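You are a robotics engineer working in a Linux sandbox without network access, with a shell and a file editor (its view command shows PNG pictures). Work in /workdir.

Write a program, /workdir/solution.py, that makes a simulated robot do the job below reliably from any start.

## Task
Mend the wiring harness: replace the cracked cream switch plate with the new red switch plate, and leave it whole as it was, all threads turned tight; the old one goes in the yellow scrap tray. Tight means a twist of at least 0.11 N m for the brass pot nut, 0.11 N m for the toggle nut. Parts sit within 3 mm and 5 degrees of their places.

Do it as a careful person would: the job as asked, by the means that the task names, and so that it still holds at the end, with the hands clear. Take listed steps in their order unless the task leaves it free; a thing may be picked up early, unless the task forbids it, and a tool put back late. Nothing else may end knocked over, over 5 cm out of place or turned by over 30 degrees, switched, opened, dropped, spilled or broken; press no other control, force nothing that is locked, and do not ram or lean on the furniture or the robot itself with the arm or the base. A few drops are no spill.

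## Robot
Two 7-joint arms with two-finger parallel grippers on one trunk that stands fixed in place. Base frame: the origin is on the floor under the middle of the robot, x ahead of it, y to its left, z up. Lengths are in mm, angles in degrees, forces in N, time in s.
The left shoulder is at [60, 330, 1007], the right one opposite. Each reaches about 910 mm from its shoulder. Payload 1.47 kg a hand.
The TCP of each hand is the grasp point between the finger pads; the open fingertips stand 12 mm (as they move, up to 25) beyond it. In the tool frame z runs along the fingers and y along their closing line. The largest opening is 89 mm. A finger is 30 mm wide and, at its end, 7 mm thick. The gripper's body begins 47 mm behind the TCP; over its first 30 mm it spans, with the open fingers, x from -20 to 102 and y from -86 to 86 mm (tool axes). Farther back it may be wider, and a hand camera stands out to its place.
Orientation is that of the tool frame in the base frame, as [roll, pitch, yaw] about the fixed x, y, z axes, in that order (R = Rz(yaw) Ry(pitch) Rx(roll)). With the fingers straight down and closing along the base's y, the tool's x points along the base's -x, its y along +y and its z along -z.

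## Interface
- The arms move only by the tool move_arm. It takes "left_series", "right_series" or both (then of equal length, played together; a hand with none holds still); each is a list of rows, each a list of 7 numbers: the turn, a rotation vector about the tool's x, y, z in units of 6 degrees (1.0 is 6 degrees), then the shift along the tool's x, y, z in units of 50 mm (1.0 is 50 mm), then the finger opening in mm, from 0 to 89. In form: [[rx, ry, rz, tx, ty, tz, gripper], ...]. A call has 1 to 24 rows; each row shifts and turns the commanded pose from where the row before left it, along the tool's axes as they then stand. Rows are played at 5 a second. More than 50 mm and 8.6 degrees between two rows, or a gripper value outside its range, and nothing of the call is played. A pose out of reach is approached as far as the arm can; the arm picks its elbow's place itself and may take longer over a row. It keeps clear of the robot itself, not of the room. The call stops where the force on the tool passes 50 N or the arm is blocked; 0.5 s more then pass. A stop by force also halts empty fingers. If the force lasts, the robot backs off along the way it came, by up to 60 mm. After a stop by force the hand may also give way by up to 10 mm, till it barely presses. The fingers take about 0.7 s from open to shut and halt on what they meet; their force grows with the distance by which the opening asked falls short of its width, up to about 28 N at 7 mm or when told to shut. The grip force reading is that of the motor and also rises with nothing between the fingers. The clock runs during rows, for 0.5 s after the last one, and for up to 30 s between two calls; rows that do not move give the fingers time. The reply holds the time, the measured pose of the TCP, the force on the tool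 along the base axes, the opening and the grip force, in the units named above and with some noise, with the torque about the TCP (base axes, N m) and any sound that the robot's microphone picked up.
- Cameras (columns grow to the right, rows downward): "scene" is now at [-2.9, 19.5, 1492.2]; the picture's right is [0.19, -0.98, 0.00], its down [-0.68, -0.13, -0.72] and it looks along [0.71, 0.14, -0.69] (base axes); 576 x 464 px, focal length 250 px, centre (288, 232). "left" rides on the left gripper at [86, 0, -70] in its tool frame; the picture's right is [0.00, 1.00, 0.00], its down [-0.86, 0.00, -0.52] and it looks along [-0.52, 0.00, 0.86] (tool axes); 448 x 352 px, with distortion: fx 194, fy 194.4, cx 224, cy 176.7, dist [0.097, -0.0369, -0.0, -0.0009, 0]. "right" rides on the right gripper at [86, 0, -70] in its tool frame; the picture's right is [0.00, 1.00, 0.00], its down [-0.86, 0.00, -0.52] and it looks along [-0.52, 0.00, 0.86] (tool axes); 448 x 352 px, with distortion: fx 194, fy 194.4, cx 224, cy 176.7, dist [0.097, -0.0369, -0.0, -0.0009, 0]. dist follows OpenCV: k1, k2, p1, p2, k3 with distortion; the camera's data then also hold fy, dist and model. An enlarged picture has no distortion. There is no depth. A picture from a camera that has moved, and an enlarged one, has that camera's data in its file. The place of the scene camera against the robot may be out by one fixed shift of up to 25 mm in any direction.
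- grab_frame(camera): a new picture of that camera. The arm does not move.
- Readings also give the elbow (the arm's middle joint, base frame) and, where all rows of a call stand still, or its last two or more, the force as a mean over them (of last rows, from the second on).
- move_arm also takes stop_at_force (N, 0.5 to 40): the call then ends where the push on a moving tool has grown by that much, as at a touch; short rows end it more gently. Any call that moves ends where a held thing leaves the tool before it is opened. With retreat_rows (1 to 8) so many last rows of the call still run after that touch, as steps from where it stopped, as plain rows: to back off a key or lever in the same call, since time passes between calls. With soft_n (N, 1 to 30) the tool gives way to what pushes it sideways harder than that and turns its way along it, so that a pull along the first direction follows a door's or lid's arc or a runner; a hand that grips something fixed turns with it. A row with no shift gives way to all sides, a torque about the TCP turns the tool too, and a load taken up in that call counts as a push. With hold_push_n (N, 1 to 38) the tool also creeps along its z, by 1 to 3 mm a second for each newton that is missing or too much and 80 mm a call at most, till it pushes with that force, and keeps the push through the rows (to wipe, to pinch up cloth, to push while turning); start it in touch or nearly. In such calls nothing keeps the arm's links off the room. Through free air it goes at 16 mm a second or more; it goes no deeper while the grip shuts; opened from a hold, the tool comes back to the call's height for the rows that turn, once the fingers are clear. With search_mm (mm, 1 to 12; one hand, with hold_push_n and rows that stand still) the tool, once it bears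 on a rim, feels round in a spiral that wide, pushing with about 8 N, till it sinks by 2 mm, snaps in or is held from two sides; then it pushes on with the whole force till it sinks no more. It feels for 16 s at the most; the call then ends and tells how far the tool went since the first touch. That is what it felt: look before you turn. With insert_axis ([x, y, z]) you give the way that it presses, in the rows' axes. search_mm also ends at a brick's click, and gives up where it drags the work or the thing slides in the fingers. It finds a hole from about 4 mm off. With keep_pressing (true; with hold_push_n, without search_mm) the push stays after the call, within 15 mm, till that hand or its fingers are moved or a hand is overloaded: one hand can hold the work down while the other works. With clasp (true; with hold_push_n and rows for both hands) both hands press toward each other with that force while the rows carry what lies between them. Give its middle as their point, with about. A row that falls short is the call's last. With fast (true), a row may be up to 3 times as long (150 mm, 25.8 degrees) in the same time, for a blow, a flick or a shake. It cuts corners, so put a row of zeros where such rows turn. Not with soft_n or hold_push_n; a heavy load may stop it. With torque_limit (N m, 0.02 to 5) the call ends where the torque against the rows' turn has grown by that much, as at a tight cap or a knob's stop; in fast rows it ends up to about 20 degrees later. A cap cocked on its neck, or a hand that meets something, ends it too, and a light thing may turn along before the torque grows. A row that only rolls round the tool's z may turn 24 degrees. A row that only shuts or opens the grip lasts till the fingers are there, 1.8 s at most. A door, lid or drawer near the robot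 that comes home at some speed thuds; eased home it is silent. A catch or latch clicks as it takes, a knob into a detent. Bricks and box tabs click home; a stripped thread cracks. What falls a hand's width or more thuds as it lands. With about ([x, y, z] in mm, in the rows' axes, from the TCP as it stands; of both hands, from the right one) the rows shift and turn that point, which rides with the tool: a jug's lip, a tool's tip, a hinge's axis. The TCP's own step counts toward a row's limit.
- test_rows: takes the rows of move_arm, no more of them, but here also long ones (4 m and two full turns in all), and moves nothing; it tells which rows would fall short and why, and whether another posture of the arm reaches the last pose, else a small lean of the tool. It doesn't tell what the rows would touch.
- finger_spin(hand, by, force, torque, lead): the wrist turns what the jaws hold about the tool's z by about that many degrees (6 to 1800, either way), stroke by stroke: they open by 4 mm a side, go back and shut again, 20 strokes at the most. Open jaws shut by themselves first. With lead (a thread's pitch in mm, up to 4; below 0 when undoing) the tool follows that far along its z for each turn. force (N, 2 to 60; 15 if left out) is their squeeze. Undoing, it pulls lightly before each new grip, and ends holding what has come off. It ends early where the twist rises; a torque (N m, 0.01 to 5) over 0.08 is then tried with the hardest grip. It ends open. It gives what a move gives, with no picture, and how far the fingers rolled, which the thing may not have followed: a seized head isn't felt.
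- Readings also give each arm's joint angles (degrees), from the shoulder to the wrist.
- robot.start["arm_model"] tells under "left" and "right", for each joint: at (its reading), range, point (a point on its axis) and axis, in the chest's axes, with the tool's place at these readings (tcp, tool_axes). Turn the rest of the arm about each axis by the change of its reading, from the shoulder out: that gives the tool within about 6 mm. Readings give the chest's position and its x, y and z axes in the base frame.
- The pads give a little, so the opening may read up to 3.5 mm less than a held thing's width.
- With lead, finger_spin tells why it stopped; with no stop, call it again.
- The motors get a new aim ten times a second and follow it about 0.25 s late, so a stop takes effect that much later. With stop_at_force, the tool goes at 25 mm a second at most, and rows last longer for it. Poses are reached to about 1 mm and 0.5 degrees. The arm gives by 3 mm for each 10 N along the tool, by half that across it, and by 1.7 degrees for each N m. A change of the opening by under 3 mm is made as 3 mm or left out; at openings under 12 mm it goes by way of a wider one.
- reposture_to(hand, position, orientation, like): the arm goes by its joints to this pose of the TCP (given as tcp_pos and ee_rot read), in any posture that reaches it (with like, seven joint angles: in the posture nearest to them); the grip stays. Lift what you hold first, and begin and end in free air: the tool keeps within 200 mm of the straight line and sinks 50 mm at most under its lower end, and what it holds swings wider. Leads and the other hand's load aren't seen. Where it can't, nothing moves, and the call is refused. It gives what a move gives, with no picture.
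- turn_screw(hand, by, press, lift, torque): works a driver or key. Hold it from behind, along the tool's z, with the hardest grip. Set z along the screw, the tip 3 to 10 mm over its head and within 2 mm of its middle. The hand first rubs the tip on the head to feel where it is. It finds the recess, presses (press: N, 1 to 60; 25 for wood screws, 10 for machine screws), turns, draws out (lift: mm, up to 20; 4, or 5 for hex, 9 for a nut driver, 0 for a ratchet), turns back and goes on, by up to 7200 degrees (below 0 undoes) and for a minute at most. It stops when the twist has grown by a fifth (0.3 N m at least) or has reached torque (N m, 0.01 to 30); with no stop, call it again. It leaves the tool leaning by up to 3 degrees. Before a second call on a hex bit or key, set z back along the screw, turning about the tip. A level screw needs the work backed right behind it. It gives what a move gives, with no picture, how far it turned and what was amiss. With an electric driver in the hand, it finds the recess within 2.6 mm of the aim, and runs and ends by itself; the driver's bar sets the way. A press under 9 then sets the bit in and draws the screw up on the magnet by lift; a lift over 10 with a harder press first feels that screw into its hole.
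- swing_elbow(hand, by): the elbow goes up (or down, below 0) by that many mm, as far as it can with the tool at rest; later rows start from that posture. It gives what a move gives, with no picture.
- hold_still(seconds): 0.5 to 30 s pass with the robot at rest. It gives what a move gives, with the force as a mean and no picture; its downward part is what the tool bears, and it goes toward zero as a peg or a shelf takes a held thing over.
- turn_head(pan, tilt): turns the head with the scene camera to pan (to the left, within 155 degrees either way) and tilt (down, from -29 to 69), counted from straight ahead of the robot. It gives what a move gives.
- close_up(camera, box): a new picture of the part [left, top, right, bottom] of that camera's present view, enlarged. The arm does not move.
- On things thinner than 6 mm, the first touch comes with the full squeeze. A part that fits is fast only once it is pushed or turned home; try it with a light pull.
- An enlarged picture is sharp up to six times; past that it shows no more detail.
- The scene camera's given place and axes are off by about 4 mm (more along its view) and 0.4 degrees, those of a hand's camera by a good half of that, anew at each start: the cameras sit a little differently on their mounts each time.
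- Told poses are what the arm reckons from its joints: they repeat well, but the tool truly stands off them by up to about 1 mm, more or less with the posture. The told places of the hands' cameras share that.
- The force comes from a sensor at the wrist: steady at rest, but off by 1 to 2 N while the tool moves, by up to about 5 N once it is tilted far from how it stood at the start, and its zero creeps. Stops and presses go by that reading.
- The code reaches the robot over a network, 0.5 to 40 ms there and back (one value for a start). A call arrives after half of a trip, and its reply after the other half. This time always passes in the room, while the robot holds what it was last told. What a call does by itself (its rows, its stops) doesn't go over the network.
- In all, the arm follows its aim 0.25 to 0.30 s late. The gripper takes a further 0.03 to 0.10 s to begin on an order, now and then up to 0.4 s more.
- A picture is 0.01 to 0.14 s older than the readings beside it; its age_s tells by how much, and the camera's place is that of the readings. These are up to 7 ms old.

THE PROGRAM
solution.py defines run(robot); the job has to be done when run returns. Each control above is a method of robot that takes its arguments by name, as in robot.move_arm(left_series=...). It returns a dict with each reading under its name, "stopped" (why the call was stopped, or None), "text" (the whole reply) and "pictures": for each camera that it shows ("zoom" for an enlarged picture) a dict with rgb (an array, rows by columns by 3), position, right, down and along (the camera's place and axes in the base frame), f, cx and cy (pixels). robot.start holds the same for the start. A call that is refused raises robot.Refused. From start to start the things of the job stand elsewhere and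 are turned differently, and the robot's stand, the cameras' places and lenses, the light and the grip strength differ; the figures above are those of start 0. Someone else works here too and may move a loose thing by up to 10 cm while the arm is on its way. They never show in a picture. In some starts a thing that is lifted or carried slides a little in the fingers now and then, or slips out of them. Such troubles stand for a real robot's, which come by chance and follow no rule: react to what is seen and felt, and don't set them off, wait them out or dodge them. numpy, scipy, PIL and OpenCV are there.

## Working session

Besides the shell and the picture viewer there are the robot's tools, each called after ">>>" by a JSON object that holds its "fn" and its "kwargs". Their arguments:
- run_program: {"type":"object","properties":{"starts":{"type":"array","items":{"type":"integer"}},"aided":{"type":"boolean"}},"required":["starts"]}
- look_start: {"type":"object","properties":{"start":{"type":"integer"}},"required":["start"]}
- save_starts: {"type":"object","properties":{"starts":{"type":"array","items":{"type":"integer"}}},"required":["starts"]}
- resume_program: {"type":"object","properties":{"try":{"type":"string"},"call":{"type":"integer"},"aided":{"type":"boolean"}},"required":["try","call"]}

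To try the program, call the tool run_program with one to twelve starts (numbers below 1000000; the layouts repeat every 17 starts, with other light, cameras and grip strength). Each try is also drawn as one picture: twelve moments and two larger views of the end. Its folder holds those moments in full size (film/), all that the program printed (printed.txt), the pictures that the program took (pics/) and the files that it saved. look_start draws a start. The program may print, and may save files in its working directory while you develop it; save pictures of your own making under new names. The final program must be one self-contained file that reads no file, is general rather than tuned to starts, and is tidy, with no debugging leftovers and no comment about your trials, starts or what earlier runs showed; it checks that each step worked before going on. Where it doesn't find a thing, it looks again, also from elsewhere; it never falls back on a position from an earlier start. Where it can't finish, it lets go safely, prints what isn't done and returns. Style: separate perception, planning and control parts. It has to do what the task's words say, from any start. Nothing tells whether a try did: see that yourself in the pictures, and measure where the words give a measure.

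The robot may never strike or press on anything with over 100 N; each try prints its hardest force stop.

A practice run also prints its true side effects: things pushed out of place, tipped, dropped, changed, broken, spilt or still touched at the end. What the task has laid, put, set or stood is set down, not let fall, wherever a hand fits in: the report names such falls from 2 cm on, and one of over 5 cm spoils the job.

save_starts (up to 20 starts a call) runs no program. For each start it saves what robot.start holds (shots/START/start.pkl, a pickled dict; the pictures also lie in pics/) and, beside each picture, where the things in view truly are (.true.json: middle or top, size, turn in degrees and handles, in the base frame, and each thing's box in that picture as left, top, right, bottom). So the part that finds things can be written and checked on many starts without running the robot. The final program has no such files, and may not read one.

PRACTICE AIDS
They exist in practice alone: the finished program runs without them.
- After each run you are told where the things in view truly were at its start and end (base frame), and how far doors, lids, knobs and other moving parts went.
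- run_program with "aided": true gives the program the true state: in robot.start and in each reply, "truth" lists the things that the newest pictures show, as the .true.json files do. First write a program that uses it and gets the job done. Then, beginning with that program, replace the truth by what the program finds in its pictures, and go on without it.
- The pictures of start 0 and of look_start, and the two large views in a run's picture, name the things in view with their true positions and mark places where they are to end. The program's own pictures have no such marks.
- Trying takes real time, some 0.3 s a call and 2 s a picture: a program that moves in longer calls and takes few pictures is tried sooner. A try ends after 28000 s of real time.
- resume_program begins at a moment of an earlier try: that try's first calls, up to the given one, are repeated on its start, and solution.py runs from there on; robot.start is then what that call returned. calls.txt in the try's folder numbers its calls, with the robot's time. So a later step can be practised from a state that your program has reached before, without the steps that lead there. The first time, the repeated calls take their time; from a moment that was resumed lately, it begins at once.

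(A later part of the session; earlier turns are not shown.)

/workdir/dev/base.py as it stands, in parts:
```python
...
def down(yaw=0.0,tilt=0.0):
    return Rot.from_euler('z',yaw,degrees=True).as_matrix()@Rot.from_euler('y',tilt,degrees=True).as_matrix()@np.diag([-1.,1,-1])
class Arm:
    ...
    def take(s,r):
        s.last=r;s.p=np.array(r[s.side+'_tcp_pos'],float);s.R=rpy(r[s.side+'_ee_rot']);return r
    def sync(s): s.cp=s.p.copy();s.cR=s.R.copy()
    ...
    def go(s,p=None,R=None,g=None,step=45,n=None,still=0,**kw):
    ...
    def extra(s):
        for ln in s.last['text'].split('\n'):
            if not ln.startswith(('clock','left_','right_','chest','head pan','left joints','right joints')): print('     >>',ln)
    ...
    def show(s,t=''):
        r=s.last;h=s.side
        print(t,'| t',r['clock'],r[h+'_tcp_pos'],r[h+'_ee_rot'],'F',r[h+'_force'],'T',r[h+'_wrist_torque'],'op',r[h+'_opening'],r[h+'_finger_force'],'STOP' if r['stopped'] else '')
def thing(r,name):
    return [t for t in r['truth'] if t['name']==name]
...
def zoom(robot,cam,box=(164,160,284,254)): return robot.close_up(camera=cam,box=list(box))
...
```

>>> {"fn": "run_program", "kwargs": {"starts": [1,2,3,4,5,7], "aided": true}}

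```text
start 1: the program ran to its end; ended at 41 s after 51 calls; force stops 0; side effects: none; picture: runs/008_start1/film.png
truly, at the start (base frame, mm): new red switch plate middle [553.0, -14.0, 916.0], turned -85.0 degrees; black dress washer middle [440.0, -10.0, 946.0], turned -90.0 degrees; black dress washer middle [440.0, -64.0, 946.0], turned -90.0 degrees; brass pot nut middle [440.0, -10.0, 951.0], turned -90.0 degrees; dome knob middle [440.0, -10.0, 964.0], turned -90.0 degrees; brass pot nut middle [440.0, -64.0, 951.0], turned -90.0 degrees; dome knob middle [440.0, -64.0, 964.0], turned -90.0 degrees; toggle nut middle [440.0, 46.0, 947.0], turned -90.0 degrees; cracked cream switch plate middle [440.0, -10.0, 943.0], turned -90.0 degrees; scrap top [529.0, 167.0, 904.0], turned -83.0 degrees; yellow scrap tray middle [529.0, 167.0, 912.0], turned -83.0 degrees; harness holder middle [440.0, -10.0, 935.0], turned -90.0 degrees; peg board middle [502.0, -188.0, 910.0], turned -90.0 degrees; plate rest middle [579.0, -12.0, 907.0], turned -85.0 degrees; dull control plate middle [690.0, 80.0, 901.0], turned -95.0 degrees
truly, at the end (base frame, mm): new red switch plate middle [553.0, -14.0, 916.0], turned -85.0 degrees; black dress washer middle [440.0, -10.0, 946.0], turned -90.0 degrees; black dress washer middle [440.0, -64.0, 946.0], turned -90.0 degrees; brass pot nut middle [440.0, -10.0, 951.0], turned -90.0 degrees; dome knob middle [440.0, -10.0, 964.0], turned -90.0 degrees; brass pot nut middle [440.0, -64.0, 951.0], turned -90.0 degrees; dome knob middle [440.0, -64.0, 964.0], turned -90.0 degrees; toggle nut middle [440.0, 46.0, 947.0], turned -90.0 degrees; cracked cream switch plate middle [440.0, -10.0, 943.0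], turned -90.0 degrees; scrap top [529.0, 167.0, 904.0], turned -83.0 degrees; harness holder middle [440.0, -10.0, 935.0], turned -90.0 degrees; peg board middle [502.0, -188.0, 910.0], turned -90.0 degrees; plate rest middle [579.0, -12.0, 907.0], turned -85.0 degrees; yellow scrap tray middle [529.0, 167.0, 912.0], turned -83.0 degrees; dull control plate middle [690.0, 80.0, 901.0], turned -95.0 degrees; old bridge plate middle [690.0, -300.0, 906.0], turned -78.0 degrees
 0.0] op 34.1 0.1 
go [ 440.   -63.4 1020. ] | t 27.9 [439.7, -63.1, 1019.6] [179.8, 0.1, 90.0] F [0.1, 0.0, 0.1] T [-0.01, 0.02, 0.0] op 34.1 0.1 
go [ 440.   -63.7 1020. ] | t 28.7 [439.7, -63.1, 1019.7] [179.8, 0.1, 90.0] F [0.1, 0.1, 0.1] T [-0.01, 0.03, 0.0] op 34.1 0.0 
go [ 440.  -64. 1020.] | t 29.4 [439.9, -63.9, 1019.9] [179.8, 0.0, 90.0] F [0.0, 0.1, 0.1] T [-0.01, 0.02, 0.0] op 34.1 0.0 
go [ 440.   -64.  1020.3] | t 30.1 [439.8, -63.8, 1019.9] [179.8, 0.1, 90.0] F [0.0, 0.1, 0.1] T [-0.03, 0.01, -0.01] op 34.1 0.0 
go [ 440.   -64.  1020.6] | t 30.9 [439.9, -63.7, 1020.9] [179.8, 0.1, 90.0] F [0.0, 0.1, 0.0] T [-0.01, 0.0, 0.0] op 34.1 0.0 
go [ 440.   -64.  1020.9] | t 31.6 [439.9, -63.7, 1020.9] [179.8, 0.1, 90.0] F [0.1, 0.1, 0.1] T [-0.02, 0.01, 0.01] op 34.1 0.0 
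go [ 440.   -64.  1021.2] | t 32.4 [439.9, -63.7, 1020.9] [179.8, 0.1, 90.0] F [0.0, 0.0, 0.2] T [0.0, 0.0, 0.0] op 34.1 0.1 
go [ 440.   -64.  1021.5] | t 33.1 [439.9, -63.7, 1020.9] [179.8, 0.1, 90.0] F [0.1, 0.0, 0.0] T [0.0, 0.01, 0.0] op 34.1 0.0 
go [ 440.   -64.  1021.8] | t 33.9 [439.7, -63.8, 1021.7] [179.8, 0.0, 90.0] F [0.1, 0.1, 0.1] T [-0.01, 0.01, 0.0] op 34.1 0.0 
go [ 440.   -64.  1022.1] | t 34.6 [439.7, -63.8, 1021.7] [179.8, 0.1, 90.0] F [0.1, 0.1, 0.0] T [-0.02, 0.02, 0.01] op 34.1 0.0 
go [ 440.   -64.  1022.4] | t 35.4 [439.7, -63.8, 1021.7] [179.8, 0.1, 90.0] F [0.2, 0.1, 0.0] T [-0.01, 0.03, 0.0] op 34.1 0.0 
go [ 440.   -64.  1022.1] | t 36.1 [439.7, -63.8, 1021.7] [179.8, 0.1, 90.0] F [0.1, 0.1, 0.0] T [-0.01, 0.02, 0.0] op 34.1 0.0 
go [ 440.   -64.  1021.8] | t 36.8 [439.7, -63.8, 1021.7] [179.8, 0.1, 90.0] F [0.1, 0.0, 0.0] T [0.0, 0.02, 0.0] op 34.1 0.1 
go [ 440.   -64.  1021.5] | t 37.6 [439.7, -63.8, 1021.7] [179.8, 0.1, 90.0] F [0.2, 0.0, 0.1] T [0.0, 0.03, 0.0] op 34.1 0.1 
go [ 440.   -64.  1021.2] | t 38.3 [439.8, -64.0, 1020.7] [179.9, 0.1, 90.0] F [0.2, 0.1, 0.1] T [-0.02, 0.03, -0.01] op 34.1 0.1 
go [ 440.   -64.  1020.9] | t 39.1 [439.8, -64.0, 1020.7] [179.9, 0.1, 90.0] F [0.2, 0.0, 0.2] T [-0.01, 0.02, 0.0] op 34.1 0.0 
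go [ 440.   -64.  1020.6] | t 39.8 [439.8, -64.0, 1020.8] [179.8, 0.1, 90.0] F [0.3, 0.0, 0.2] T [-0.01, 0.04, 0.01] op 34.1 0.0 
go [ 440.   -64.  1020.3] | t 40.5 [439.8, -64.0, 1020.8] [179.8, 0.1, 90.0] F [0.1, 0.1, 0.1] T [-0.02, 0.02, 0.0] op 34.1 0.1 
go [ 440.  -64. 1020.] | t 41.3 [439.8, -63.8, 1019.5] [179.9, 0.1, 90.0] F [0.0, 0.0, 0.1] T [-0.01, 0.0, 0.0] op 34.1 0.0 
t 1798093511.9084125 1798093536.4322062

start 2: the program ran to its end; ended at 43 s after 51 calls; force stops 0; side effects: none; picture: runs/008_start2/film.png
truly, at the start (base frame, mm): new red switch plate middle [648.0, -107.0, 916.0], turned -97.0 degrees; black dress washer middle [540.0, -110.0, 946.0], turned -90.0 degrees; black dress washer middle [540.0, -164.0, 946.0], turned -90.0 degrees; dome knob middle [540.0, -110.0, 964.0], turned -90.0 degrees; brass pot nut middle [540.0, -164.0, 951.0], turned -90.0 degrees; dome knob middle [540.0, -164.0, 964.0], turned -90.0 degrees; toggle nut middle [540.0, -54.0, 947.0], turned -90.0 degrees; cracked cream switch plate middle [540.0, -110.0, 943.0], turned -90.0 degrees; scrap top [600.0, 82.0, 904.0], turned -87.0 degrees; harness holder middle [540.0, -110.0, 935.0], turned -90.0 degrees; peg board middle [602.0, -288.0, 910.0], turned -90.0 degrees; yellow scrap tray middle [600.0, 82.0, 912.0], turned -87.0 degrees; plate rest middle [674.0, -110.0, 907.0], turned -97.0 degrees
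truly, at the end (base frame, mm): new red switch plate middle [648.0, -107.0, 916.0], turned -97.0 degrees; black dress washer middle [540.0, -110.0, 946.0], turned -90.0 degrees; black dress washer middle [540.0, -164.0, 946.0], turned -90.0 degrees; dome knob middle [540.0, -110.0, 964.0], turned -90.0 degrees; brass pot nut middle [540.0, -164.0, 951.0], turned -90.0 degrees; dome knob middle [540.0, -164.0, 964.0], turned -90.0 degrees; toggle nut middle [540.0, -54.0, 947.0], turned -90.0 degrees; cracked cream switch plate middle [540.0, -110.0, 943.0], turned -90.0 degrees; scrap top [600.0, 82.0, 904.0], turned -87.0 degrees; harness holder middle [540.0, -110.0, 935.0], turned -90.0 degrees; peg board middle [602.0, -288.0, 910.0], turned -90.0 degrees; plate rest middle [674.0, -110.0, 907.0], turned -97.0 degrees; yellow scrap tray middle [600.0, 82.0, 912.0], turned -87.0 degrees; dull control plate middle [790.0, -20.0, 901.0], turned -95.0 degrees; water beaker middle [850.0, -220.0, 960.0], turned -90.0 degrees; old bridge plate middle [790.0, -400.0, 906.0], turned -78.0 degrees
019.9] [179.9, 0.2, 90.1] F [-0.3, -0.1, 0.0] T [0.02, -0.06, 0.0] op 33.6 0.0 
go [ 540.  -163.7 1020. ] | t 30.2 [540.3, -163.6, 1020.0] [179.9, 0.2, 90.1] F [-0.1, -0.2, 0.2] T [0.03, -0.02, 0.0] op 33.6 0.1 
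go [ 540. -164. 1020.] | t 31.0 [540.4, -163.6, 1020.0] [179.9, 0.2, 90.1] F [-0.2, -0.2, 0.2] T [0.03, -0.04, 0.0] op 33.6 0.1 
go [ 540.  -164.  1020.3] | t 31.8 [540.4, -163.6, 1020.0] [179.9, 0.2, 90.1] F [-0.1, -0.3, 0.1] T [0.04, -0.02, 0.0] op 33.6 0.0 
go [ 540.  -164.  1020.6] | t 32.6 [540.4, -163.4, 1021.0] [179.9, 0.2, 90.1] F [-0.2, -0.2, 0.1] T [0.03, -0.03, 0.0] op 33.6 0.0 
go [ 540.  -164.  1020.9] | t 33.4 [540.4, -163.4, 1020.9] [179.9, 0.2, 90.1] F [-0.2, -0.1, 0.0] T [0.01, -0.03, 0.01] op 33.6 0.0 
go [ 540.  -164.  1021.2] | t 34.1 [540.4, -163.4, 1020.9] [179.9, 0.2, 90.1] F [-0.1, -0.1, -0.1] T [0.02, -0.03, 0.0] op 33.6 0.1 
go [ 540.  -164.  1021.5] | t 34.9 [540.2, -163.7, 1021.9] [179.9, 0.2, 90.1] F [-0.1, -0.3, 0.1] T [0.04, -0.02, 0.0] op 33.6 0.1 
go [ 540.  -164.  1021.8] | t 35.7 [540.2, -163.7, 1021.9] [179.9, 0.2, 90.1] F [-0.2, -0.1, -0.1] T [0.01, -0.04, 0.01] op 33.6 0.2 
go [ 540.  -164.  1022.1] | t 36.5 [540.2, -163.7, 1021.9] [179.9, 0.2, 90.1] F [-0.2, -0.3, 0.0] T [0.04, -0.03, 0.0] op 33.6 0.1 
go [ 540.  -164.  1022.4] | t 37.2 [540.2, -163.7, 1021.9] [179.9, 0.2, 90.1] F [-0.3, -0.1, 0.1] T [0.01, -0.06, 0.01] op 33.6 0.2 
go [ 540.  -164.  1022.1] | t 38.0 [540.2, -163.8, 1021.9] [179.9, 0.2, 90.1] F [-0.2, -0.2, 0.0] T [0.03, -0.04, 0.0] op 33.6 0.0 
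go [ 540.  -164.  1021.8] | t 38.8 [540.2, -163.7, 1021.9] [179.9, 0.2, 90.1] F [-0.3, -0.2, 0.0] T [0.03, -0.05, 0.0] op 33.6 0.1 
go [ 540.  -164.  1021.5] | t 39.6 [540.2, -163.8, 1021.9] [179.9, 0.2, 90.1] F [-0.2, -0.2, -0.1] T [0.01, -0.04, 0.0] op 33.6 0.0 
go [ 540.  -164.  1021.2] | t 40.4 [540.2, -163.8, 1021.1] [179.9, 0.2, 90.1] F [-0.4, -0.3, 0.1] T [0.03, -0.07, -0.01] op 33.6 0.0 
go [ 540.  -164.  1020.9] | t 41.1 [540.2, -163.8, 1021.1] [179.9, 0.2, 90.1] F [-0.4, -0.3, 0.0] T [0.04, -0.06, -0.01] op 33.6 0.1 
go [ 540.  -164.  1020.6] | t 41.9 [540.2, -163.8, 1021.1] [179.9, 0.2, 90.1] F [-0.3, -0.2, 0.1] T [0.01, -0.05, 0.0] op 33.6 0.0 
go [ 540.  -164.  1020.3] | t 42.7 [540.2, -163.8, 1021.1] [179.9, 0.2, 90.1] F [-0.3, -0.4, 0.2] T [0.05, -0.04, 0.0] op 33.6 0.0 
go [ 540. -164. 1020.] | t 43.5 [540.5, -163.8, 1019.9] [179.9, 0.2, 90.1] F [-0.2, -0.2, 0.2] T [0.01, -0.04, 0.0] op 33.6 0.2 
t 1798093511.6630201 1798093536.9134443

start 3: the program ran to its end; ended at 42 s after 51 calls; force stops 0; side effects: none; picture: runs/008_start3/film.png
truly, at the start (base frame, mm): new red switch plate middle [708.0, 18.0, 916.0], turned -94.0 degrees; black dress washer middle [590.0, -10.0, 946.0], turned -90.0 degrees; black dress washer middle [590.0, -64.0, 946.0], turned -90.0 degrees; dome knob middle [590.0, -10.0, 964.0], turned -90.0 degrees; dome knob middle [590.0, -64.0, 964.0], turned -90.0 degrees; toggle nut middle [590.0, 46.0, 947.0], turned -90.0 degrees; cracked cream switch plate middle [590.0, -10.0, 943.0], turned -90.0 degrees; scrap top [664.0, 187.0, 904.0], turned -84.0 degrees; harness holder middle [590.0, -10.0, 935.0], turned -90.0 degrees; yellow scrap tray middle [664.0, 187.0, 912.0], turned -84.0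 degrees; peg board middle [652.0, -188.0, 910.0], turned -90.0 degrees
truly, at the end (base frame, mm): new red switch plate middle [708.0, 18.0, 916.0], turned -94.0 degrees; black dress washer middle [590.0, -10.0, 946.0], turned -90.0 degrees; black dress washer middle [590.0, -64.0, 946.0], turned -90.0 degrees; dome knob middle [590.0, -10.0, 964.0], turned -90.0 degrees; brass pot nut middle [590.0, -64.0, 951.0], turned -90.0 degrees; dome knob middle [590.0, -64.0, 964.0], turned -90.0 degrees; toggle nut middle [590.0, 46.0, 947.0], turned -90.0 degrees; cracked cream switch plate middle [590.0, -10.0, 943.0], turned -90.0 degrees; scrap top [664.0, 187.0, 904.0], turned -84.0 degrees; harness holder middle [590.0, -10.0, 935.0], turned -90.0 degrees; peg board middle [652.0, -188.0, 910.0], turned -90.0 degrees; plate rest middle [734.0, 16.0, 907.0], turned -94.0 degrees; yellow scrap tray middle [664.0, 187.0, 912.0], turned -84.0 degrees; dull control plate middle [840.0, 80.0, 901.0], turned -95.0 degrees; water beaker middle [900.0, -120.0, 960.0], turned -90.0 degrees; old bridge plate middle [840.0, -300.0, 906.0], turned -78.0 degrees
truly, parts that move: buffing wheel turns from 0 (shut) to 360 (open) degrees: 0 at the start, 0 to 0 on the way, 0 at the end
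 1020. ] | t 28.4 [589.5, -62.8, 1020.0] [-179.9, 0.1, 90.1] F [0.4, 0.0, 0.3] T [0.0, 0.06, 0.0] op 33.6 0.0 
go [ 590.   -63.7 1020. ] | t 29.2 [589.5, -62.8, 1020.0] [-179.9, 0.1, 90.1] F [0.7, 0.2, 0.4] T [-0.04, 0.1, -0.01] op 33.6 0.0 
go [ 590.  -64. 1020.] | t 29.9 [589.6, -64.0, 1019.9] [-179.9, 0.1, 90.1] F [0.3, -0.1, 0.4] T [0.02, 0.04, 0.0] op 33.6 0.1 
go [ 590.   -64.  1020.3] | t 30.7 [589.6, -63.9, 1019.9] [-179.9, 0.1, 90.1] F [0.4, 0.2, 0.2] T [-0.03, 0.06, 0.0] op 33.6 0.0 
go [ 590.   -64.  1020.6] | t 31.4 [589.6, -63.8, 1021.1] [-179.9, 0.1, 90.1] F [0.4, 0.3, 0.7] T [-0.05, 0.06, 0.0] op 33.6 0.1 
go [ 590.   -64.  1020.9] | t 32.2 [589.5, -63.8, 1021.0] [-179.9, 0.1, 90.1] F [0.3, 0.2, 0.5] T [-0.03, 0.04, 0.0] op 33.6 0.0 
go [ 590.   -64.  1021.2] | t 33.0 [589.5, -63.8, 1021.0] [-179.9, 0.1, 90.1] F [0.3, 0.1, 0.5] T [-0.01, 0.05, 0.0] op 33.6 0.0 
go [ 590.   -64.  1021.5] | t 33.7 [589.8, -63.7, 1022.1] [-179.9, 0.1, 90.1] F [0.1, -0.1, 0.5] T [0.01, 0.02, -0.01] op 33.6 0.1 
go [ 590.   -64.  1021.8] | t 34.5 [589.7, -63.7, 1022.0] [-179.9, 0.1, 90.1] F [0.4, 0.0, 0.3] T [-0.01, 0.05, -0.01] op 33.6 0.0 
go [ 590.   -64.  1022.1] | t 35.3 [589.7, -63.7, 1022.0] [-179.9, 0.1, 90.1] F [0.3, 0.2, 0.5] T [-0.03, 0.05, -0.01] op 33.6 0.0 
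go [ 590.   -64.  1022.4] | t 36.0 [589.7, -63.7, 1022.0] [-179.9, 0.1, 90.1] F [0.1, 0.1, 0.4] T [-0.02, 0.02, -0.01] op 33.6 0.0 
go [ 590.   -64.  1022.1] | t 36.8 [589.7, -63.7, 1022.0] [-179.9, 0.1, 90.1] F [0.1, 0.1, 0.5] T [-0.02, 0.02, -0.01] op 33.6 0.1 
go [ 590.   -64.  1021.8] | t 37.5 [589.7, -63.7, 1022.0] [-179.9, 0.1, 90.1] F [0.2, 0.1, 0.6] T [-0.01, 0.04, -0.01] op 33.6 0.1 
go [ 590.   -64.  1021.5] | t 38.3 [589.7, -63.7, 1022.0] [-179.9, 0.1, 90.1] F [0.1, 0.4, 0.7] T [-0.06, 0.01, 0.0] op 33.6 0.0 
go [ 590.   -64.  1021.2] | t 39.1 [589.8, -63.7, 1022.0] [-179.9, 0.1, 90.1] F [0.3, 0.1, 0.4] T [-0.01, 0.04, -0.01] op 33.6 0.0 
go [ 590.   -64.  1020.9] | t 39.8 [589.6, -63.9, 1020.8] [-179.9, 0.1, 90.1] F [0.2, 0.3, 0.4] T [-0.04, 0.03, 0.0] op 33.6 0.1 
go [ 590.   -64.  1020.6] | t 40.6 [589.6, -63.9, 1020.8] [-179.9, 0.1, 90.1] F [0.1, 0.2, 0.1] T [-0.03, 0.02, 0.0] op 33.6 0.0 
go [ 590.   -64.  1020.3] | t 41.4 [589.6, -63.9, 1020.8] [-179.9, 0.1, 90.1] F [0.4, 0.2, 0.2] T [-0.03, 0.07, 0.0] op 33.6 0.0 
go [ 590.  -64. 1020.] | t 42.1 [589.6, -63.8, 1019.6] [-179.9, 0.1, 90.1] F [0.4, 0.1, 0.3] T [-0.02, 0.06, 0.0] op 33.6 0.1 
t 1798093511.7612467 1798093537.0800047

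start 4: the program ran to its end; ended at 42 s after 51 calls; force stops 0; side effects: none; picture: runs/008_start4/film.png
truly, at the start (base frame, mm): new red switch plate middle [590.0, -75.0, 916.0], turned -78.0 degrees; black dress washer middle [490.0, -60.0, 946.0], turned -90.0 degrees; black dress washer middle [490.0, -114.0, 946.0], turned -90.0 degrees; dome knob middle [490.0, -60.0, 964.0], turned -90.0 degrees; dome knob middle [490.0, -114.0, 964.0], turned -90.0 degrees; toggle nut middle [490.0, -4.0, 947.0], turned -90.0 degrees; cracked cream switch plate middle [490.0, -60.0, 943.0], turned -90.0 degrees; scrap top [536.0, 127.0, 904.0], turned -77.0 degrees; yellow scrap tray middle [536.0, 127.0, 912.0], turned -77.0 degrees; harness holder middle [490.0, -60.0, 935.0], turned -90.0 degrees; peg board middle [552.0, -238.0, 910.0], turned -90.0 degrees; plate rest middle [616.0, -69.0, 907.0], turned -78.0 degrees
truly, at the end (base frame, mm): new red switch plate middle [590.0, -75.0, 916.0], turned -78.0 degrees; black dress washer middle [490.0, -60.0, 946.0], turned -90.0 degrees; black dress washer middle [490.0, -114.0, 946.0], turned -90.0 degrees; dome knob middle [490.0, -60.0, 964.0], turned -90.0 degrees; brass pot nut middle [490.0, -114.0, 951.0], turned -90.0 degrees; dome knob middle [490.0, -114.0, 964.0], turned -90.0 degrees; toggle nut middle [490.0, -4.0, 947.0], turned -90.0 degrees; cracked cream switch plate middle [490.0, -60.0, 943.0], turned -90.0 degrees; scrap top [536.0, 127.0, 904.0], turned -77.0 degrees; harness holder middle [490.0, -60.0, 935.0], turned -90.0 degrees; plate rest middle [616.0, -69.0, 907.0], turned -78.0 degrees; peg board middle [552.0, -238.0, 910.0], turned -90.0 degrees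; yellow scrap tray middle [536.0, 127.0, 912.0], turned -77.0 degrees; dull control plate middle [740.0, 30.0, 901.0], turned -95.0 degrees; water beaker middle [800.0, -170.0, 960.0], turned -90.0 degrees; old bridge plate middle [740.0, -350.0, 906.0], turned -78.0 degrees
truly, parts that move: cleaner start key slides from 0 (shut) to 2 (open) mm: -0 at the start, -0 to -0 on the way, -0 at the end
020. ] | t 28.4 [490.3, -113.6, 1019.5] [179.9, 0.2, 90.2] F [0.4, -0.2, -0.1] T [0.04, 0.06, 0.0] op 34.0 0.0 
go [ 490.  -113.7 1020. ] | t 29.1 [490.3, -113.6, 1019.5] [179.9, 0.2, 90.2] F [0.4, -0.2, -0.2] T [0.03, 0.06, 0.0] op 34.0 0.1 
go [ 490. -114. 1020.] | t 30.0 [490.2, -114.7, 1019.6] [179.9, 0.2, 90.2] F [-0.1, -0.2, -0.1] T [0.02, -0.01, 0.0] op 34.0 0.0 
go [ 490.  -114.  1020.3] | t 30.8 [490.2, -114.8, 1019.6] [179.9, 0.2, 90.2] F [0.1, -0.1, -0.1] T [0.01, 0.02, 0.0] op 34.0 0.0 
go [ 490.  -114.  1020.6] | t 31.6 [489.9, -114.6, 1020.8] [179.9, 0.2, 90.2] F [0.2, -0.1, -0.4] T [0.0, 0.02, -0.01] op 34.0 0.0 
go [ 490.  -114.  1020.9] | t 32.3 [490.0, -114.6, 1020.7] [179.9, 0.2, 90.2] F [0.1, -0.1, -0.4] T [0.01, 0.02, 0.0] op 34.0 0.1 
go [ 490.  -114.  1021.2] | t 33.1 [489.9, -114.6, 1020.7] [179.9, 0.2, 90.2] F [0.1, 0.0, -0.4] T [-0.01, 0.02, 0.0] op 34.0 0.1 
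go [ 490.  -114.  1021.5] | t 33.8 [490.2, -114.6, 1021.4] [179.9, 0.2, 90.2] F [-0.1, 0.1, 0.2] T [-0.02, -0.01, 0.0] op 34.0 0.1 
go [ 490.  -114.  1021.8] | t 34.6 [490.3, -114.6, 1021.6] [179.9, 0.2, 90.2] F [0.0, 0.2, 0.0] T [-0.02, 0.0, 0.0] op 34.0 0.1 
go [ 490.  -114.  1022.1] | t 35.3 [490.2, -114.6, 1021.5] [179.9, 0.2, 90.2] F [-0.1, 0.1, 0.1] T [-0.01, 0.0, 0.0] op 34.0 0.0 
go [ 490.  -114.  1022.4] | t 36.1 [490.2, -114.6, 1021.5] [179.9, 0.2, 90.2] F [0.0, 0.1, 0.1] T [-0.01, 0.01, -0.01] op 34.0 0.0 
go [ 490.  -114.  1022.1] | t 36.8 [490.3, -114.6, 1021.5] [179.9, 0.2, 90.2] F [0.0, 0.1, 0.1] T [-0.01, 0.0, 0.0] op 34.0 0.2 
go [ 490.  -114.  1021.8] | t 37.6 [490.2, -114.6, 1021.5] [179.9, 0.2, 90.2] F [0.0, 0.2, 0.1] T [-0.01, -0.01, -0.01] op 34.0 0.1 
go [ 490.  -114.  1021.5] | t 38.3 [490.2, -114.6, 1021.5] [179.9, 0.2, 90.2] F [0.0, 0.0, 0.0] T [0.0, 0.01, 0.0] op 34.0 0.1 
go [ 490.  -114.  1021.2] | t 39.1 [490.2, -114.6, 1021.5] [179.9, 0.2, 90.2] F [0.0, 0.1, 0.0] T [-0.01, -0.01, 0.0] op 34.0 0.0 
go [ 490.  -114.  1020.9] | t 39.9 [490.3, -114.5, 1020.5] [179.9, 0.2, 90.2] F [0.0, -0.1, 0.0] T [0.01, 0.0, 0.0] op 34.0 0.1 
go [ 490.  -114.  1020.6] | t 40.6 [490.4, -114.6, 1020.6] [179.9, 0.2, 90.2] F [0.0, -0.1, 0.0] T [0.02, 0.01, 0.01] op 34.0 0.1 
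go [ 490.  -114.  1020.3] | t 41.4 [490.4, -114.6, 1020.6] [179.9, 0.2, 90.2] F [-0.1, 0.0, 0.0] T [0.01, -0.02, 0.0] op 34.0 0.1 
go [ 490. -114. 1020.] | t 42.1 [490.3, -114.6, 1019.7] [179.9, 0.2, 90.2] F [0.2, -0.1, 0.2] T [0.02, 0.04, 0.0] op 34.0 0.0 
t 1798093511.7321286 1798093536.7873466

start 5: the program ran to its end; ended at 42 s after 51 calls; force stops 0; side effects: none; picture: runs/008_start5/film.png
truly, at the start (base frame, mm): new red switch plate middle [656.0, -102.0, 916.0], turned -100.0 degrees; black dress washer middle [540.0, -110.0, 946.0], turned -90.0 degrees; black dress washer middle [540.0, -164.0, 946.0], turned -90.0 degrees; brass pot nut middle [540.0, -110.0, 951.0], turned -90.0 degrees; dome knob middle [540.0, -110.0, 964.0], turned -90.0 degrees; brass pot nut middle [540.0, -164.0, 951.0], turned -90.0 degrees; dome knob middle [540.0, -164.0, 964.0], turned -90.0 degrees; toggle nut middle [540.0, -54.0, 947.0], turned -90.0 degrees; cracked cream switch plate middle [540.0, -110.0, 943.0], turned -90.0 degrees; scrap top [598.0, 76.0, 904.0], turned -104.0 degrees; harness holder middle [540.0, -110.0, 935.0], turned -90.0 degrees; yellow scrap tray middle [598.0, 76.0, 912.0], turned -104.0 degrees; peg board middle [602.0, -288.0, 910.0], turned -90.0 degrees
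truly, at the end (base frame, mm): new red switch plate middle [656.0, -102.0, 916.0], turned -100.0 degrees; black dress washer middle [540.0, -110.0, 946.0], turned -90.0 degrees; black dress washer middle [540.0, -164.0, 946.0], turned -90.0 degrees; brass pot nut middle [540.0, -110.0, 951.0], turned -90.0 degrees; dome knob middle [540.0, -110.0, 964.0], turned -90.0 degrees; brass pot nut middle [540.0, -164.0, 951.0], turned -90.0 degrees; dome knob middle [540.0, -164.0, 964.0], turned -90.0 degrees; toggle nut middle [540.0, -54.0, 947.0], turned -90.0 degrees; cracked cream switch plate middle [540.0, -110.0, 943.0], turned -90.0 degrees; scrap top [598.0, 76.0, 904.0], turned -104.0 degrees; harness holder middle [540.0, -110.0, 935.0], turned -90.0 degrees; peg board middle [602.0, -288.0, 910.0], turned -90.0 degrees; plate rest middle [681.0, -106.0, 907.0], turned -100.0 degrees; yellow scrap tray middle [598.0, 76.0, 912.0], turned -104.0 degrees; dull control plate middle [790.0, -20.0, 901.0], turned -95.0 degrees; water beaker middle [850.0, -220.0, 960.0], turned -90.0 degrees
] | t 29.2 [540.7, -163.0, 1020.2] [179.9, 0.2, 90.2] F [0.3, -0.1, -0.2] T [0.01, 0.05, 0.0] op 33.9 0.1 
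go [ 540.  -163.7 1020. ] | t 29.9 [540.6, -163.0, 1020.2] [179.9, 0.2, 90.2] F [0.3, -0.2, -0.3] T [0.03, 0.04, 0.0] op 33.9 0.0 
go [ 540. -164. 1020.] | t 30.6 [540.6, -164.4, 1020.2] [179.9, 0.2, 90.2] F [0.0, -0.4, -0.3] T [0.06, 0.0, 0.01] op 33.9 0.1 
go [ 540.  -164.  1020.3] | t 31.4 [540.6, -164.3, 1020.2] [179.9, 0.2, 90.2] F [0.0, -0.3, -0.2] T [0.04, -0.01, 0.0] op 33.9 0.1 
go [ 540.  -164.  1020.6] | t 32.1 [540.6, -164.2, 1021.2] [179.9, 0.2, 90.2] F [0.1, -0.2, -0.5] T [0.03, 0.03, 0.01] op 33.9 0.1 
go [ 540.  -164.  1020.9] | t 32.8 [540.6, -164.2, 1021.2] [179.9, 0.2, 90.2] F [0.0, -0.3, -0.5] T [0.04, 0.0, 0.01] op 33.9 0.1 
go [ 540.  -164.  1021.2] | t 33.6 [540.6, -164.2, 1021.2] [179.9, 0.2, 90.2] F [0.1, -0.2, -0.8] T [0.03, 0.02, 0.0] op 33.9 0.1 
go [ 540.  -164.  1021.5] | t 34.3 [540.6, -164.2, 1021.2] [179.9, 0.2, 90.2] F [0.0, -0.2, -0.6] T [0.03, 0.01, 0.0] op 33.9 0.1 
go [ 540.  -164.  1021.8] | t 35.0 [540.6, -164.2, 1022.2] [179.9, 0.2, 90.2] F [0.1, -0.5, -0.4] T [0.07, 0.03, 0.0] op 33.9 0.0 
go [ 540.  -164.  1022.1] | t 35.8 [540.6, -164.2, 1022.2] [179.9, 0.2, 90.2] F [0.1, -0.4, -0.4] T [0.06, 0.03, 0.01] op 33.9 0.2 
go [ 540.  -164.  1022.4] | t 36.5 [540.6, -164.2, 1022.2] [179.9, 0.2, 90.2] F [0.1, -0.5, -0.4] T [0.07, 0.03, 0.0] op 33.9 0.1 
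go [ 540.  -164.  1022.1] | t 37.2 [540.6, -164.2, 1022.2] [179.9, 0.2, 90.2] F [0.3, -0.4, -0.4] T [0.06, 0.05, 0.0] op 33.9 0.0 
go [ 540.  -164.  1021.8] | t 38.0 [540.6, -164.2, 1022.2] [179.9, 0.2, 90.2] F [0.3, -0.5, -0.3] T [0.07, 0.05, 0.0] op 33.9 0.1 
go [ 540.  -164.  1021.5] | t 38.7 [540.6, -164.2, 1022.2] [179.9, 0.2, 90.2] F [0.2, -0.5, -0.4] T [0.07, 0.04, 0.0] op 33.9 0.0 
go [ 540.  -164.  1021.2] | t 39.4 [540.6, -164.2, 1021.0] [179.9, 0.2, 90.2] F [0.3, -0.5, -0.2] T [0.07, 0.05, 0.0] op 33.9 0.1 
go [ 540.  -164.  1020.9] | t 40.1 [540.6, -164.2, 1021.0] [179.9, 0.2, 90.2] F [0.1, -0.5, -0.1] T [0.08, 0.02, 0.0] op 33.9 0.0 
go [ 540.  -164.  1020.6] | t 40.9 [540.6, -164.2, 1021.1] [179.9, 0.2, 90.2] F [0.1, -0.5, -0.2] T [0.08, 0.03, 0.0] op 33.9 0.1 
go [ 540.  -164.  1020.3] | t 41.6 [540.6, -164.2, 1021.1] [179.9, 0.2, 90.2] F [0.2, -0.6, -0.1] T [0.09, 0.05, 0.0] op 33.9 0.2 
go [ 540. -164. 1020.] | t 42.4 [540.7, -164.1, 1020.2] [179.9, 0.2, 90.2] F [0.1, -0.6, -0.2] T [0.1, 0.02, 0.0] op 33.9 0.1 
t 1798093536.0227432 1798093559.075819

start 7: the program ran to its end; ended at 43 s after 51 calls; force stops 0; side effects: none; picture: runs/008_start7/film.png
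truly, at the start (base frame, mm): new red switch plate middle [584.0, -108.0, 916.0], turned -92.0 degrees; black dress washer middle [490.0, -110.0, 946.0], turned -90.0 degrees; black dress washer middle [490.0, -164.0, 946.0], turned -90.0 degrees; brass pot nut middle [490.0, -110.0, 951.0], turned -90.0 degrees; dome knob middle [490.0, -110.0, 964.0], turned -90.0 degrees; dome knob middle [490.0, -164.0, 964.0], turned -90.0 degrees; toggle nut middle [490.0, -54.0, 947.0], turned -90.0 degrees; cracked cream switch plate middle [490.0, -110.0, 943.0], turned -90.0 degrees; scrap top [542.0, 75.0, 904.0], turned -91.0 degrees; harness holder middle [490.0, -110.0, 935.0], turned -90.0 degrees; peg board middle [552.0, -288.0, 910.0], turned -90.0 degrees; yellow scrap tray middle [542.0, 75.0, 912.0], turned -91.0 degrees; plate rest middle [610.0, -109.0, 907.0], turned -92.0 degrees
truly, at the end (base frame, mm): new red switch plate middle [584.0, -108.0, 916.0], turned -92.0 degrees; black dress washer middle [490.0, -110.0, 946.0], turned -90.0 degrees; black dress washer middle [490.0, -164.0, 946.0], turned -90.0 degrees; dome knob middle [490.0, -110.0, 964.0], turned -90.0 degrees; brass pot nut middle [490.0, -164.0, 951.0], turned -90.0 degrees; dome knob middle [490.0, -164.0, 964.0], turned -90.0 degrees; toggle nut middle [490.0, -54.0, 947.0], turned -90.0 degrees; cracked cream switch plate middle [490.0, -110.0, 943.0], turned -90.0 degrees; scrap top [542.0, 75.0, 904.0], turned -91.0 degrees; harness holder middle [490.0, -110.0, 935.0], turned -90.0 degrees; plate rest middle [610.0, -109.0, 907.0], turned -92.0 degrees; peg board middle [552.0, -288.0, 910.0], turned -90.0 degrees; yellow scrap tray middle [542.0, 75.0, 912.0], turned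 -91.0 degrees; dull control plate middle [740.0, -20.0, 901.0], turned -95.0 degrees; water beaker middle [800.0, -220.0, 960.0], turned -90.0 degrees; old bridge plate middle [740.0, -400.0, 906.0], turned -78.0 degrees
-0.1, 90.1] F [0.1, 0.4, 0.1] T [-0.06, 0.02, 0.02] op 33.7 0.1 
go [ 490.  -163.7 1020. ] | t 29.9 [490.1, -163.4, 1020.1] [-180.0, -0.1, 90.1] F [0.1, 0.2, 0.0] T [-0.02, 0.03, 0.02] op 33.7 0.0 
go [ 490. -164. 1020.] | t 30.6 [490.2, -164.7, 1020.3] [-180.0, -0.1, 90.1] F [0.1, 0.2, 0.0] T [-0.04, 0.01, 0.01] op 33.7 0.1 
go [ 490.  -164.  1020.3] | t 31.4 [490.1, -164.5, 1020.3] [-180.0, -0.1, 90.1] F [0.1, 0.1, 0.0] T [-0.01, 0.02, 0.01] op 33.7 0.2 
go [ 490.  -164.  1020.6] | t 32.2 [490.2, -164.5, 1020.2] [-180.0, -0.1, 90.1] F [0.0, 0.2, 0.0] T [-0.03, 0.0, 0.01] op 33.7 0.1 
go [ 490.  -164.  1020.9] | t 33.0 [490.0, -164.4, 1021.2] [-180.0, -0.1, 90.1] F [0.1, 0.0, -0.1] T [0.0, 0.02, 0.01] op 33.7 0.0 
go [ 490.  -164.  1021.2] | t 33.7 [490.0, -164.4, 1021.1] [-180.0, -0.1, 90.1] F [0.0, 0.1, 0.0] T [-0.01, 0.0, 0.01] op 33.7 0.1 
go [ 490.  -164.  1021.5] | t 34.5 [490.0, -164.4, 1021.1] [-180.0, -0.1, 90.1] F [0.1, 0.1, -0.2] T [-0.01, 0.01, 0.01] op 33.7 0.1 
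go [ 490.  -164.  1021.8] | t 35.2 [490.1, -164.6, 1022.2] [-180.0, -0.1, 90.1] F [-0.2, 0.2, 0.0] T [-0.03, -0.03, 0.01] op 33.7 0.0 
go [ 490.  -164.  1022.1] | t 36.0 [490.1, -164.5, 1022.1] [-180.0, -0.1, 90.1] F [0.0, 0.2, 0.0] T [-0.03, 0.0, 0.01] op 33.7 0.1 
go [ 490.  -164.  1022.4] | t 36.8 [490.1, -164.6, 1022.1] [-180.0, -0.1, 90.1] F [0.0, 0.3, -0.1] T [-0.04, 0.0, 0.01] op 33.7 0.0 
go [ 490.  -164.  1022.1] | t 37.5 [490.1, -164.5, 1022.1] [-180.0, -0.1, 90.1] F [0.1, 0.3, 0.0] T [-0.04, 0.01, 0.01] op 33.7 0.0 
go [ 490.  -164.  1021.8] | t 38.3 [490.1, -164.5, 1022.1] [-180.0, -0.1, 90.1] F [0.0, 0.3, -0.1] T [-0.04, 0.0, 0.01] op 33.7 0.0 
go [ 490.  -164.  1021.5] | t 39.1 [490.1, -164.5, 1022.1] [-180.0, -0.1, 90.1] F [-0.1, 0.1, -0.1] T [-0.02, -0.01, 0.01] op 33.7 0.1 
go [ 490.  -164.  1021.2] | t 39.8 [490.2, -164.5, 1021.1] [-180.0, -0.1, 90.1] F [0.0, 0.2, -0.2] T [-0.03, 0.01, 0.01] op 33.7 0.0 
go [ 490.  -164.  1020.9] | t 40.6 [490.2, -164.5, 1021.1] [-180.0, -0.1, 90.1] F [-0.1, 0.1, -0.1] T [-0.02, -0.01, 0.01] op 33.7 0.1 
go [ 490.  -164.  1020.6] | t 41.4 [490.2, -164.4, 1021.1] [-180.0, -0.1, 90.1] F [-0.2, 0.2, 0.0] T [-0.03, -0.03, 0.01] op 33.7 0.1 
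go [ 490.  -164.  1020.3] | t 42.1 [490.3, -164.5, 1020.2] [-180.0, -0.1, 90.1] F [0.1, 0.0, 0.1] T [0.0, 0.02, 0.01] op 33.7 0.1 
go [ 490. -164. 1020.] | t 42.9 [490.3, -164.5, 1020.2] [-180.0, -0.1, 90.1] F [0.0, 0.1, 0.0] T [-0.03, -0.01, 0.01] op 33.7 0.0 
t 1798093535.9614725 1798093558.9460008
```

```bash
cd /workdir; ls runs; tail -qn1 runs/*_start[1-7]/printed.txt; cut -c1-100 runs/*_start1/printed.txt
```

```text
002_start1
003_start0
004_start0
005_start0
006_start0
007_start0
008_start1
008_start2
008_start3
008_start4
008_start5
008_start7
t 1798093511.9084125 1798093536.4322062
t 1798093511.6630201 1798093536.9134443
t 1798093511.7612467 1798093537.0800047
t 1798093511.7321286 1798093536.7873466
t 1798093536.0227432 1798093559.075819
t 1798093535.9614725 1798093558.9460008
go [ 300.  330. 1200.] | t 1.6 [299.5, 330.3, 1200.7] [-179.8, 0.1, 179.9] F [0.1, -0.3, -0.2] T [0.
go [ 440.  -64. 1040.] | t 4.5 [440.1, -63.7, 1039.6] [179.9, 0.1, 89.8] F [0.0, 0.3, 0.3] T [-0.04,
go [ 440.  -64. 1020.] | t 5.7 [439.7, -63.6, 1019.4] [179.9, 0.1, 90.0] F [0.0, 0.0, 0.1] T [-0.01,
go [ 440.3  -64.  1020. ] | t 6.4 [439.7, -63.6, 1019.6] [179.8, 0.0, 90.0] F [0.1, 0.0, 0.2] T [0.0
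go [ 440.6  -64.  1020. ] | t 7.1 [440.7, -63.6, 1019.6] [179.9, 0.1, 90.0] F [0.2, 0.1, 0.1] T [0.0
go [ 440.9  -64.  1020. ] | t 7.9 [440.6, -63.5, 1019.7] [179.8, 0.1, 90.0] F [0.1, 0.0, 0.1] T [0.0
go [ 441.2  -64.  1020. ] | t 8.6 [440.6, -63.5, 1019.7] [179.8, 0.1, 90.0] F [0.1, 0.0, 0.1] T [0.0
go [ 441.5  -64.  1020. ] | t 9.4 [441.8, -63.3, 1019.5] [179.9, 0.1, 90.0] F [0.1, -0.1, 0.2] T [0.
go [ 441.8  -64.  1020. ] | t 10.1 [441.8, -63.3, 1019.6] [179.8, 0.1, 90.0] F [0.1, 0.1, 0.2] T [-0
go [ 442.1  -64.  1020. ] | t 10.8 [441.8, -63.3, 1019.6] [179.8, 0.1, 90.0] F [0.1, 0.1, 0.2] T [-0
go [ 442.4  -64.  1020. ] | t 11.6 [441.8, -63.3, 1019.6] [179.8, 0.1, 90.0] F [0.1, 0.0, 0.2] T [-0
go [ 442.1  -64.  1020. ] | t 12.3 [441.8, -63.3, 1019.6] [179.8, 0.1, 90.0] F [0.1, 0.0, 0.2] T [0.
go [ 441.8  -64.  1020. ] | t 13.1 [441.8, -63.3, 1019.6] [179.9, 0.1, 90.0] F [0.0, 0.0, 0.2] T [0.
go [ 441.5  -64.  1020. ] | t 13.8 [441.8, -63.3, 1019.6] [179.8, 0.1, 90.0] F [0.1, 0.0, 0.2] T [0.
go [ 441.2  -64.  1020. ] | t 14.6 [441.8, -63.3, 1019.6] [179.8, 0.1, 90.0] F [0.1, 0.0, 0.2] T [0.
go [ 440.9  -64.  1020. ] | t 15.3 [440.6, -63.6, 1019.7] [179.8, 0.1, 90.0] F [0.1, 0.0, 0.1] T [0.
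go [ 440.6  -64.  1020. ] | t 16.0 [440.7, -63.6, 1019.7] [179.8, 0.1, 90.0] F [0.1, 0.1, 0.1] T [-0
go [ 440.3  -64.  1020. ] | t 16.8 [440.7, -63.6, 1019.7] [179.9, 0.1, 90.0] F [0.1, 0.1, 0.1] T [-0
go [ 440.  -64. 1020.] | t 17.5 [439.7, -63.8, 1019.9] [179.8, 0.1, 90.0] F [0.1, 0.1, 0.1] T [-0.02
go [ 440.   -63.7 1020. ] | t 18.3 [439.7, -63.9, 1019.9] [179.8, 0.1, 90.0] F [0.1, 0.1, 0.1] T [-0
go [ 440.   -63.4 1020. ] | t 19.0 [439.7, -62.8, 1019.7] [179.9, 0.1, 90.0] F [0.1, 0.1, 0.2] T [-0
go [ 440.   -63.1 1020. ] | t 19.8 [439.8, -62.9, 1019.6] [179.9, 0.1, 90.0] F [0.1, 0.1, 0.2] T [-0
go [ 440.   -62.8 1020. ] | t 20.5 [439.8, -62.9, 1019.7] [179.8, 0.1, 90.0] F [0.1, 0.2, 0.1] T [-0
go [ 440.   -62.5 1020. ] | t 21.2 [439.8, -62.9, 1019.7] [179.8, 0.1, 90.0] F [0.1, 0.1, 0.2] T [-0
go [ 440.   -62.2 1020. ] | t 22.0 [439.5, -61.8, 1019.8] [179.9, 0.1, 90.0] F [0.1, 0.1, 0.2] T [-0
go [ 440.   -61.9 1020. ] | t 22.7 [439.5, -61.9, 1019.7] [179.9, 0.1, 90.0] F [0.1, 0.1, 0.1] T [-0
go [ 440.   -61.6 1020. ] | t 23.5 [439.5, -61.9, 1019.8] [179.8, 0.1, 90.0] F [0.2, 0.1, 0.1] T [-0
go [ 440.   -61.9 1020. ] | t 24.2 [439.5, -61.9, 1019.7] [179.9, 0.1, 90.0] F [0.2, 0.1, 0.2] T [-0
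go [ 440.   -62.2 1020. ] | t 25.0 [439.5, -61.9, 1019.8] [179.8, 0.1, 90.0] F [0.1, 0.1, 0.1] T [-0
go [ 440.   -62.5 1020. ] | t 25.7 [439.5, -61.9, 1019.8] [179.8, 0.1, 90.0] F [0.1, 0.2, 0.1] T [-0
go [ 440.   -62.8 1020. ] | t 26.4 [439.7, -63.1, 1019.7] [179.8, 0.1, 90.0] F [0.1, 0.1, 0.0] T [-0
go [ 440.   -63.1 1020. ] | t 27.2 [439.7, -63.1, 1019.7] [179.8, 0.1, 90.0] F [0.2, 0.0, 0.1] T [0.
go [ 440.   -63.4 1020. ] | t 27.9 [439.7, -63.1, 1019.6] [179.8, 0.1, 90.0] F [0.1, 0.0, 0.1] T [-0
go [ 440.   -63.7 1020. ] | t 28.7 [439.7, -63.1, 1019.7] [179.8, 0.1, 90.0] F [0.1, 0.1, 0.1] T [-0
go [ 440.  -64. 1020.] | t 29.4 [439.9, -63.9, 1019.9] [179.8, 0.0, 90.0] F [0.0, 0.1, 0.1] T [-0.01
go [ 440.   -64.  1020.3] | t 30.1 [439.8, -63.8, 1019.9] [179.8, 0.1, 90.0] F [0.0, 0.1, 0.1] T [-0
go [ 440.   -64.  1020.6] | t 30.9 [439.9, -63.7, 1020.9] [179.8, 0.1, 90.0] F [0.0, 0.1, 0.0] T [-0
go [ 440.   -64.  1020.9] | t 31.6 [439.9, -63.7, 1020.9] [179.8, 0.1, 90.0] F [0.1, 0.1, 0.1] T [-0
go [ 440.   -64.  1021.2] | t 32.4 [439.9, -63.7, 1020.9] [179.8, 0.1, 90.0] F [0.0, 0.0, 0.2] T [0.
go [ 440.   -64.  1021.5] | t 33.1 [439.9, -63.7, 1020.9] [179.8, 0.1, 90.0] F [0.1, 0.0, 0.0] T [0.
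go [ 440.   -64.  1021.8] | t 33.9 [439.7, -63.8, 1021.7] [179.8, 0.0, 90.0] F [0.1, 0.1, 0.1] T [-0
go [ 440.   -64.  1022.1] | t 34.6 [439.7, -63.8, 1021.7] [179.8, 0.1, 90.0] F [0.1, 0.1, 0.0] T [-0
go [ 440.   -64.  1022.4] | t 35.4 [439.7, -63.8, 1021.7] [179.8, 0.1, 90.0] F [0.2, 0.1, 0.0] T [-0
go [ 440.   -64.  1022.1] | t 36.1 [439.7, -63.8, 1021.7] [179.8, 0.1, 90.0] F [0.1, 0.1, 0.0] T [-0
go [ 440.   -64.  1021.8] | t 36.8 [439.7, -63.8, 1021.7] [179.8, 0.1, 90.0] F [0.1, 0.0, 0.0] T [0.
go [ 440.   -64.  1021.5] | t 37.6 [439.7, -63.8, 1021.7] [179.8, 0.1, 90.0] F [0.2, 0.0, 0.1] T [0.
go [ 440.   -64.  1021.2] | t 38.3 [439.8, -64.0, 1020.7] [179.9, 0.1, 90.0] F [0.2, 0.1, 0.1] T [-0
go [ 440.   -64.  1020.9] | t 39.1 [439.8, -64.0, 1020.7] [179.9, 0.1, 90.0] F [0.2, 0.0, 0.2] T [-0
go [ 440.   -64.  1020.6] | t 39.8 [439.8, -64.0, 1020.8] [179.8, 0.1, 90.0] F [0.3, 0.0, 0.2] T [-0
go [ 440.   -64.  1020.3] | t 40.5 [439.8, -64.0, 1020.8] [179.8, 0.1, 90.0] F [0.1, 0.1, 0.1] T [-0
go [ 440.  -64. 1020.] | t 41.3 [439.8, -63.8, 1019.5] [179.9, 0.1, 90.0] F [0.0, 0.0, 0.1] T [-0.01
t 1798093511.9084125 1798093536.4322062
```

```bash
cd /workdir; cat >> dev/base.py <<'E'
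import builtins,time
_log=open('log.txt','w')
def print(*a,**k): builtins.print(*a,**k,file=_log,flush=True)
def tr(r,names=('knob','nut','washer','switch plate','holder')):
    print('    TRUTH',' '.join('%s%s/%d/%d'%(t['name'].split()[-2][:3]+t['name'].split()[-1][:3],[int(v) for v in t['centre']],t['yaw'],t['tilt']) for t in r.get('truth',[]) if any(n in t['name'] for n in names)).replace(', ',','))
def rollz(R,deg): return R@Rot.from_euler('z',deg,degrees=True).as_matrix()
def stroke(a,deg,g,pitch,step=24,**kw):
    n=math.ceil(abs(deg)/step);dz=pitch*deg/360
    rows=[[0,0,deg/n/6,0,0,dz/n/50,g]]*n
    r=a.take(a.r.move_arm(**{a.side+'_series':rows},**kw));a.g=g
    a.cR=rollz(a.cR,deg);a.cp=a.cp+a.cR[:,2]*dz
    a.show('roll %d j7 %s'%(deg,r[a.side+'_joint angles']));a.extra()
    if r['stopped']: a.sync()
    return r
def j7(a): return a.last[a.side+'_joint angles'][6]*(1 if a.side=='right' else -1)
def knob_off(a,K,P):
    a.go([*K,1005],down(-90),g=32)
    a.go([*K,982],step=15)
    a.go(g=0)
    a.go([*K,1000],step=5);a.go([*K,1003])
    a.go([*P,1003]);a.go([*P,940])
    a.go([*P,925],step=1,stop_at_force=2)
    a.go(a.cp+[0,0,0.],g=32);a.go([*P,1003],down(-90))
E
cat > dev/e6.py <<'E'
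def run(robot):
    H=np.array(thing(robot.start,'cracked cream switch plate')[0]['centre'])[:2]
    a=Arm(robot,'right'); l=Arm(robot,'left')
    r=l.go([300,330,1200])
    K=H+[0,-54]
    a.go([*K,1040],down(-90),g=32)
    knob_off(a,K,H+[62+60,-200])
    knob_off(a,H,H+[62+30,-200])
    a.go([*K,1003],g=24)
    stroke(a,155-j7(a),24,0)
    a.go([*K,980]);a.go([*K,965],stop_at_force=2,step=1);a.go(a.cp+[0,0,1.2])
    a.go(g=0)
    for k in range(8): stroke(a,-3,0,0)
    tr(zoom(robot,'right'))
    for k in range(8):
        stroke(a,-155-j7(a),0,0.8)
        a.go(g=24)
        stroke(a,155-j7(a),24,0)
        a.go(g=0)
    tr(zoom(robot,'right'))
    a.go(a.cp+[0,0,2],step=1,stop_at_force=4)
    tr(zoom(robot,'right'))
E
cat dev/base.py dev/e6.py > solution.py
```

```text
(no output)
```

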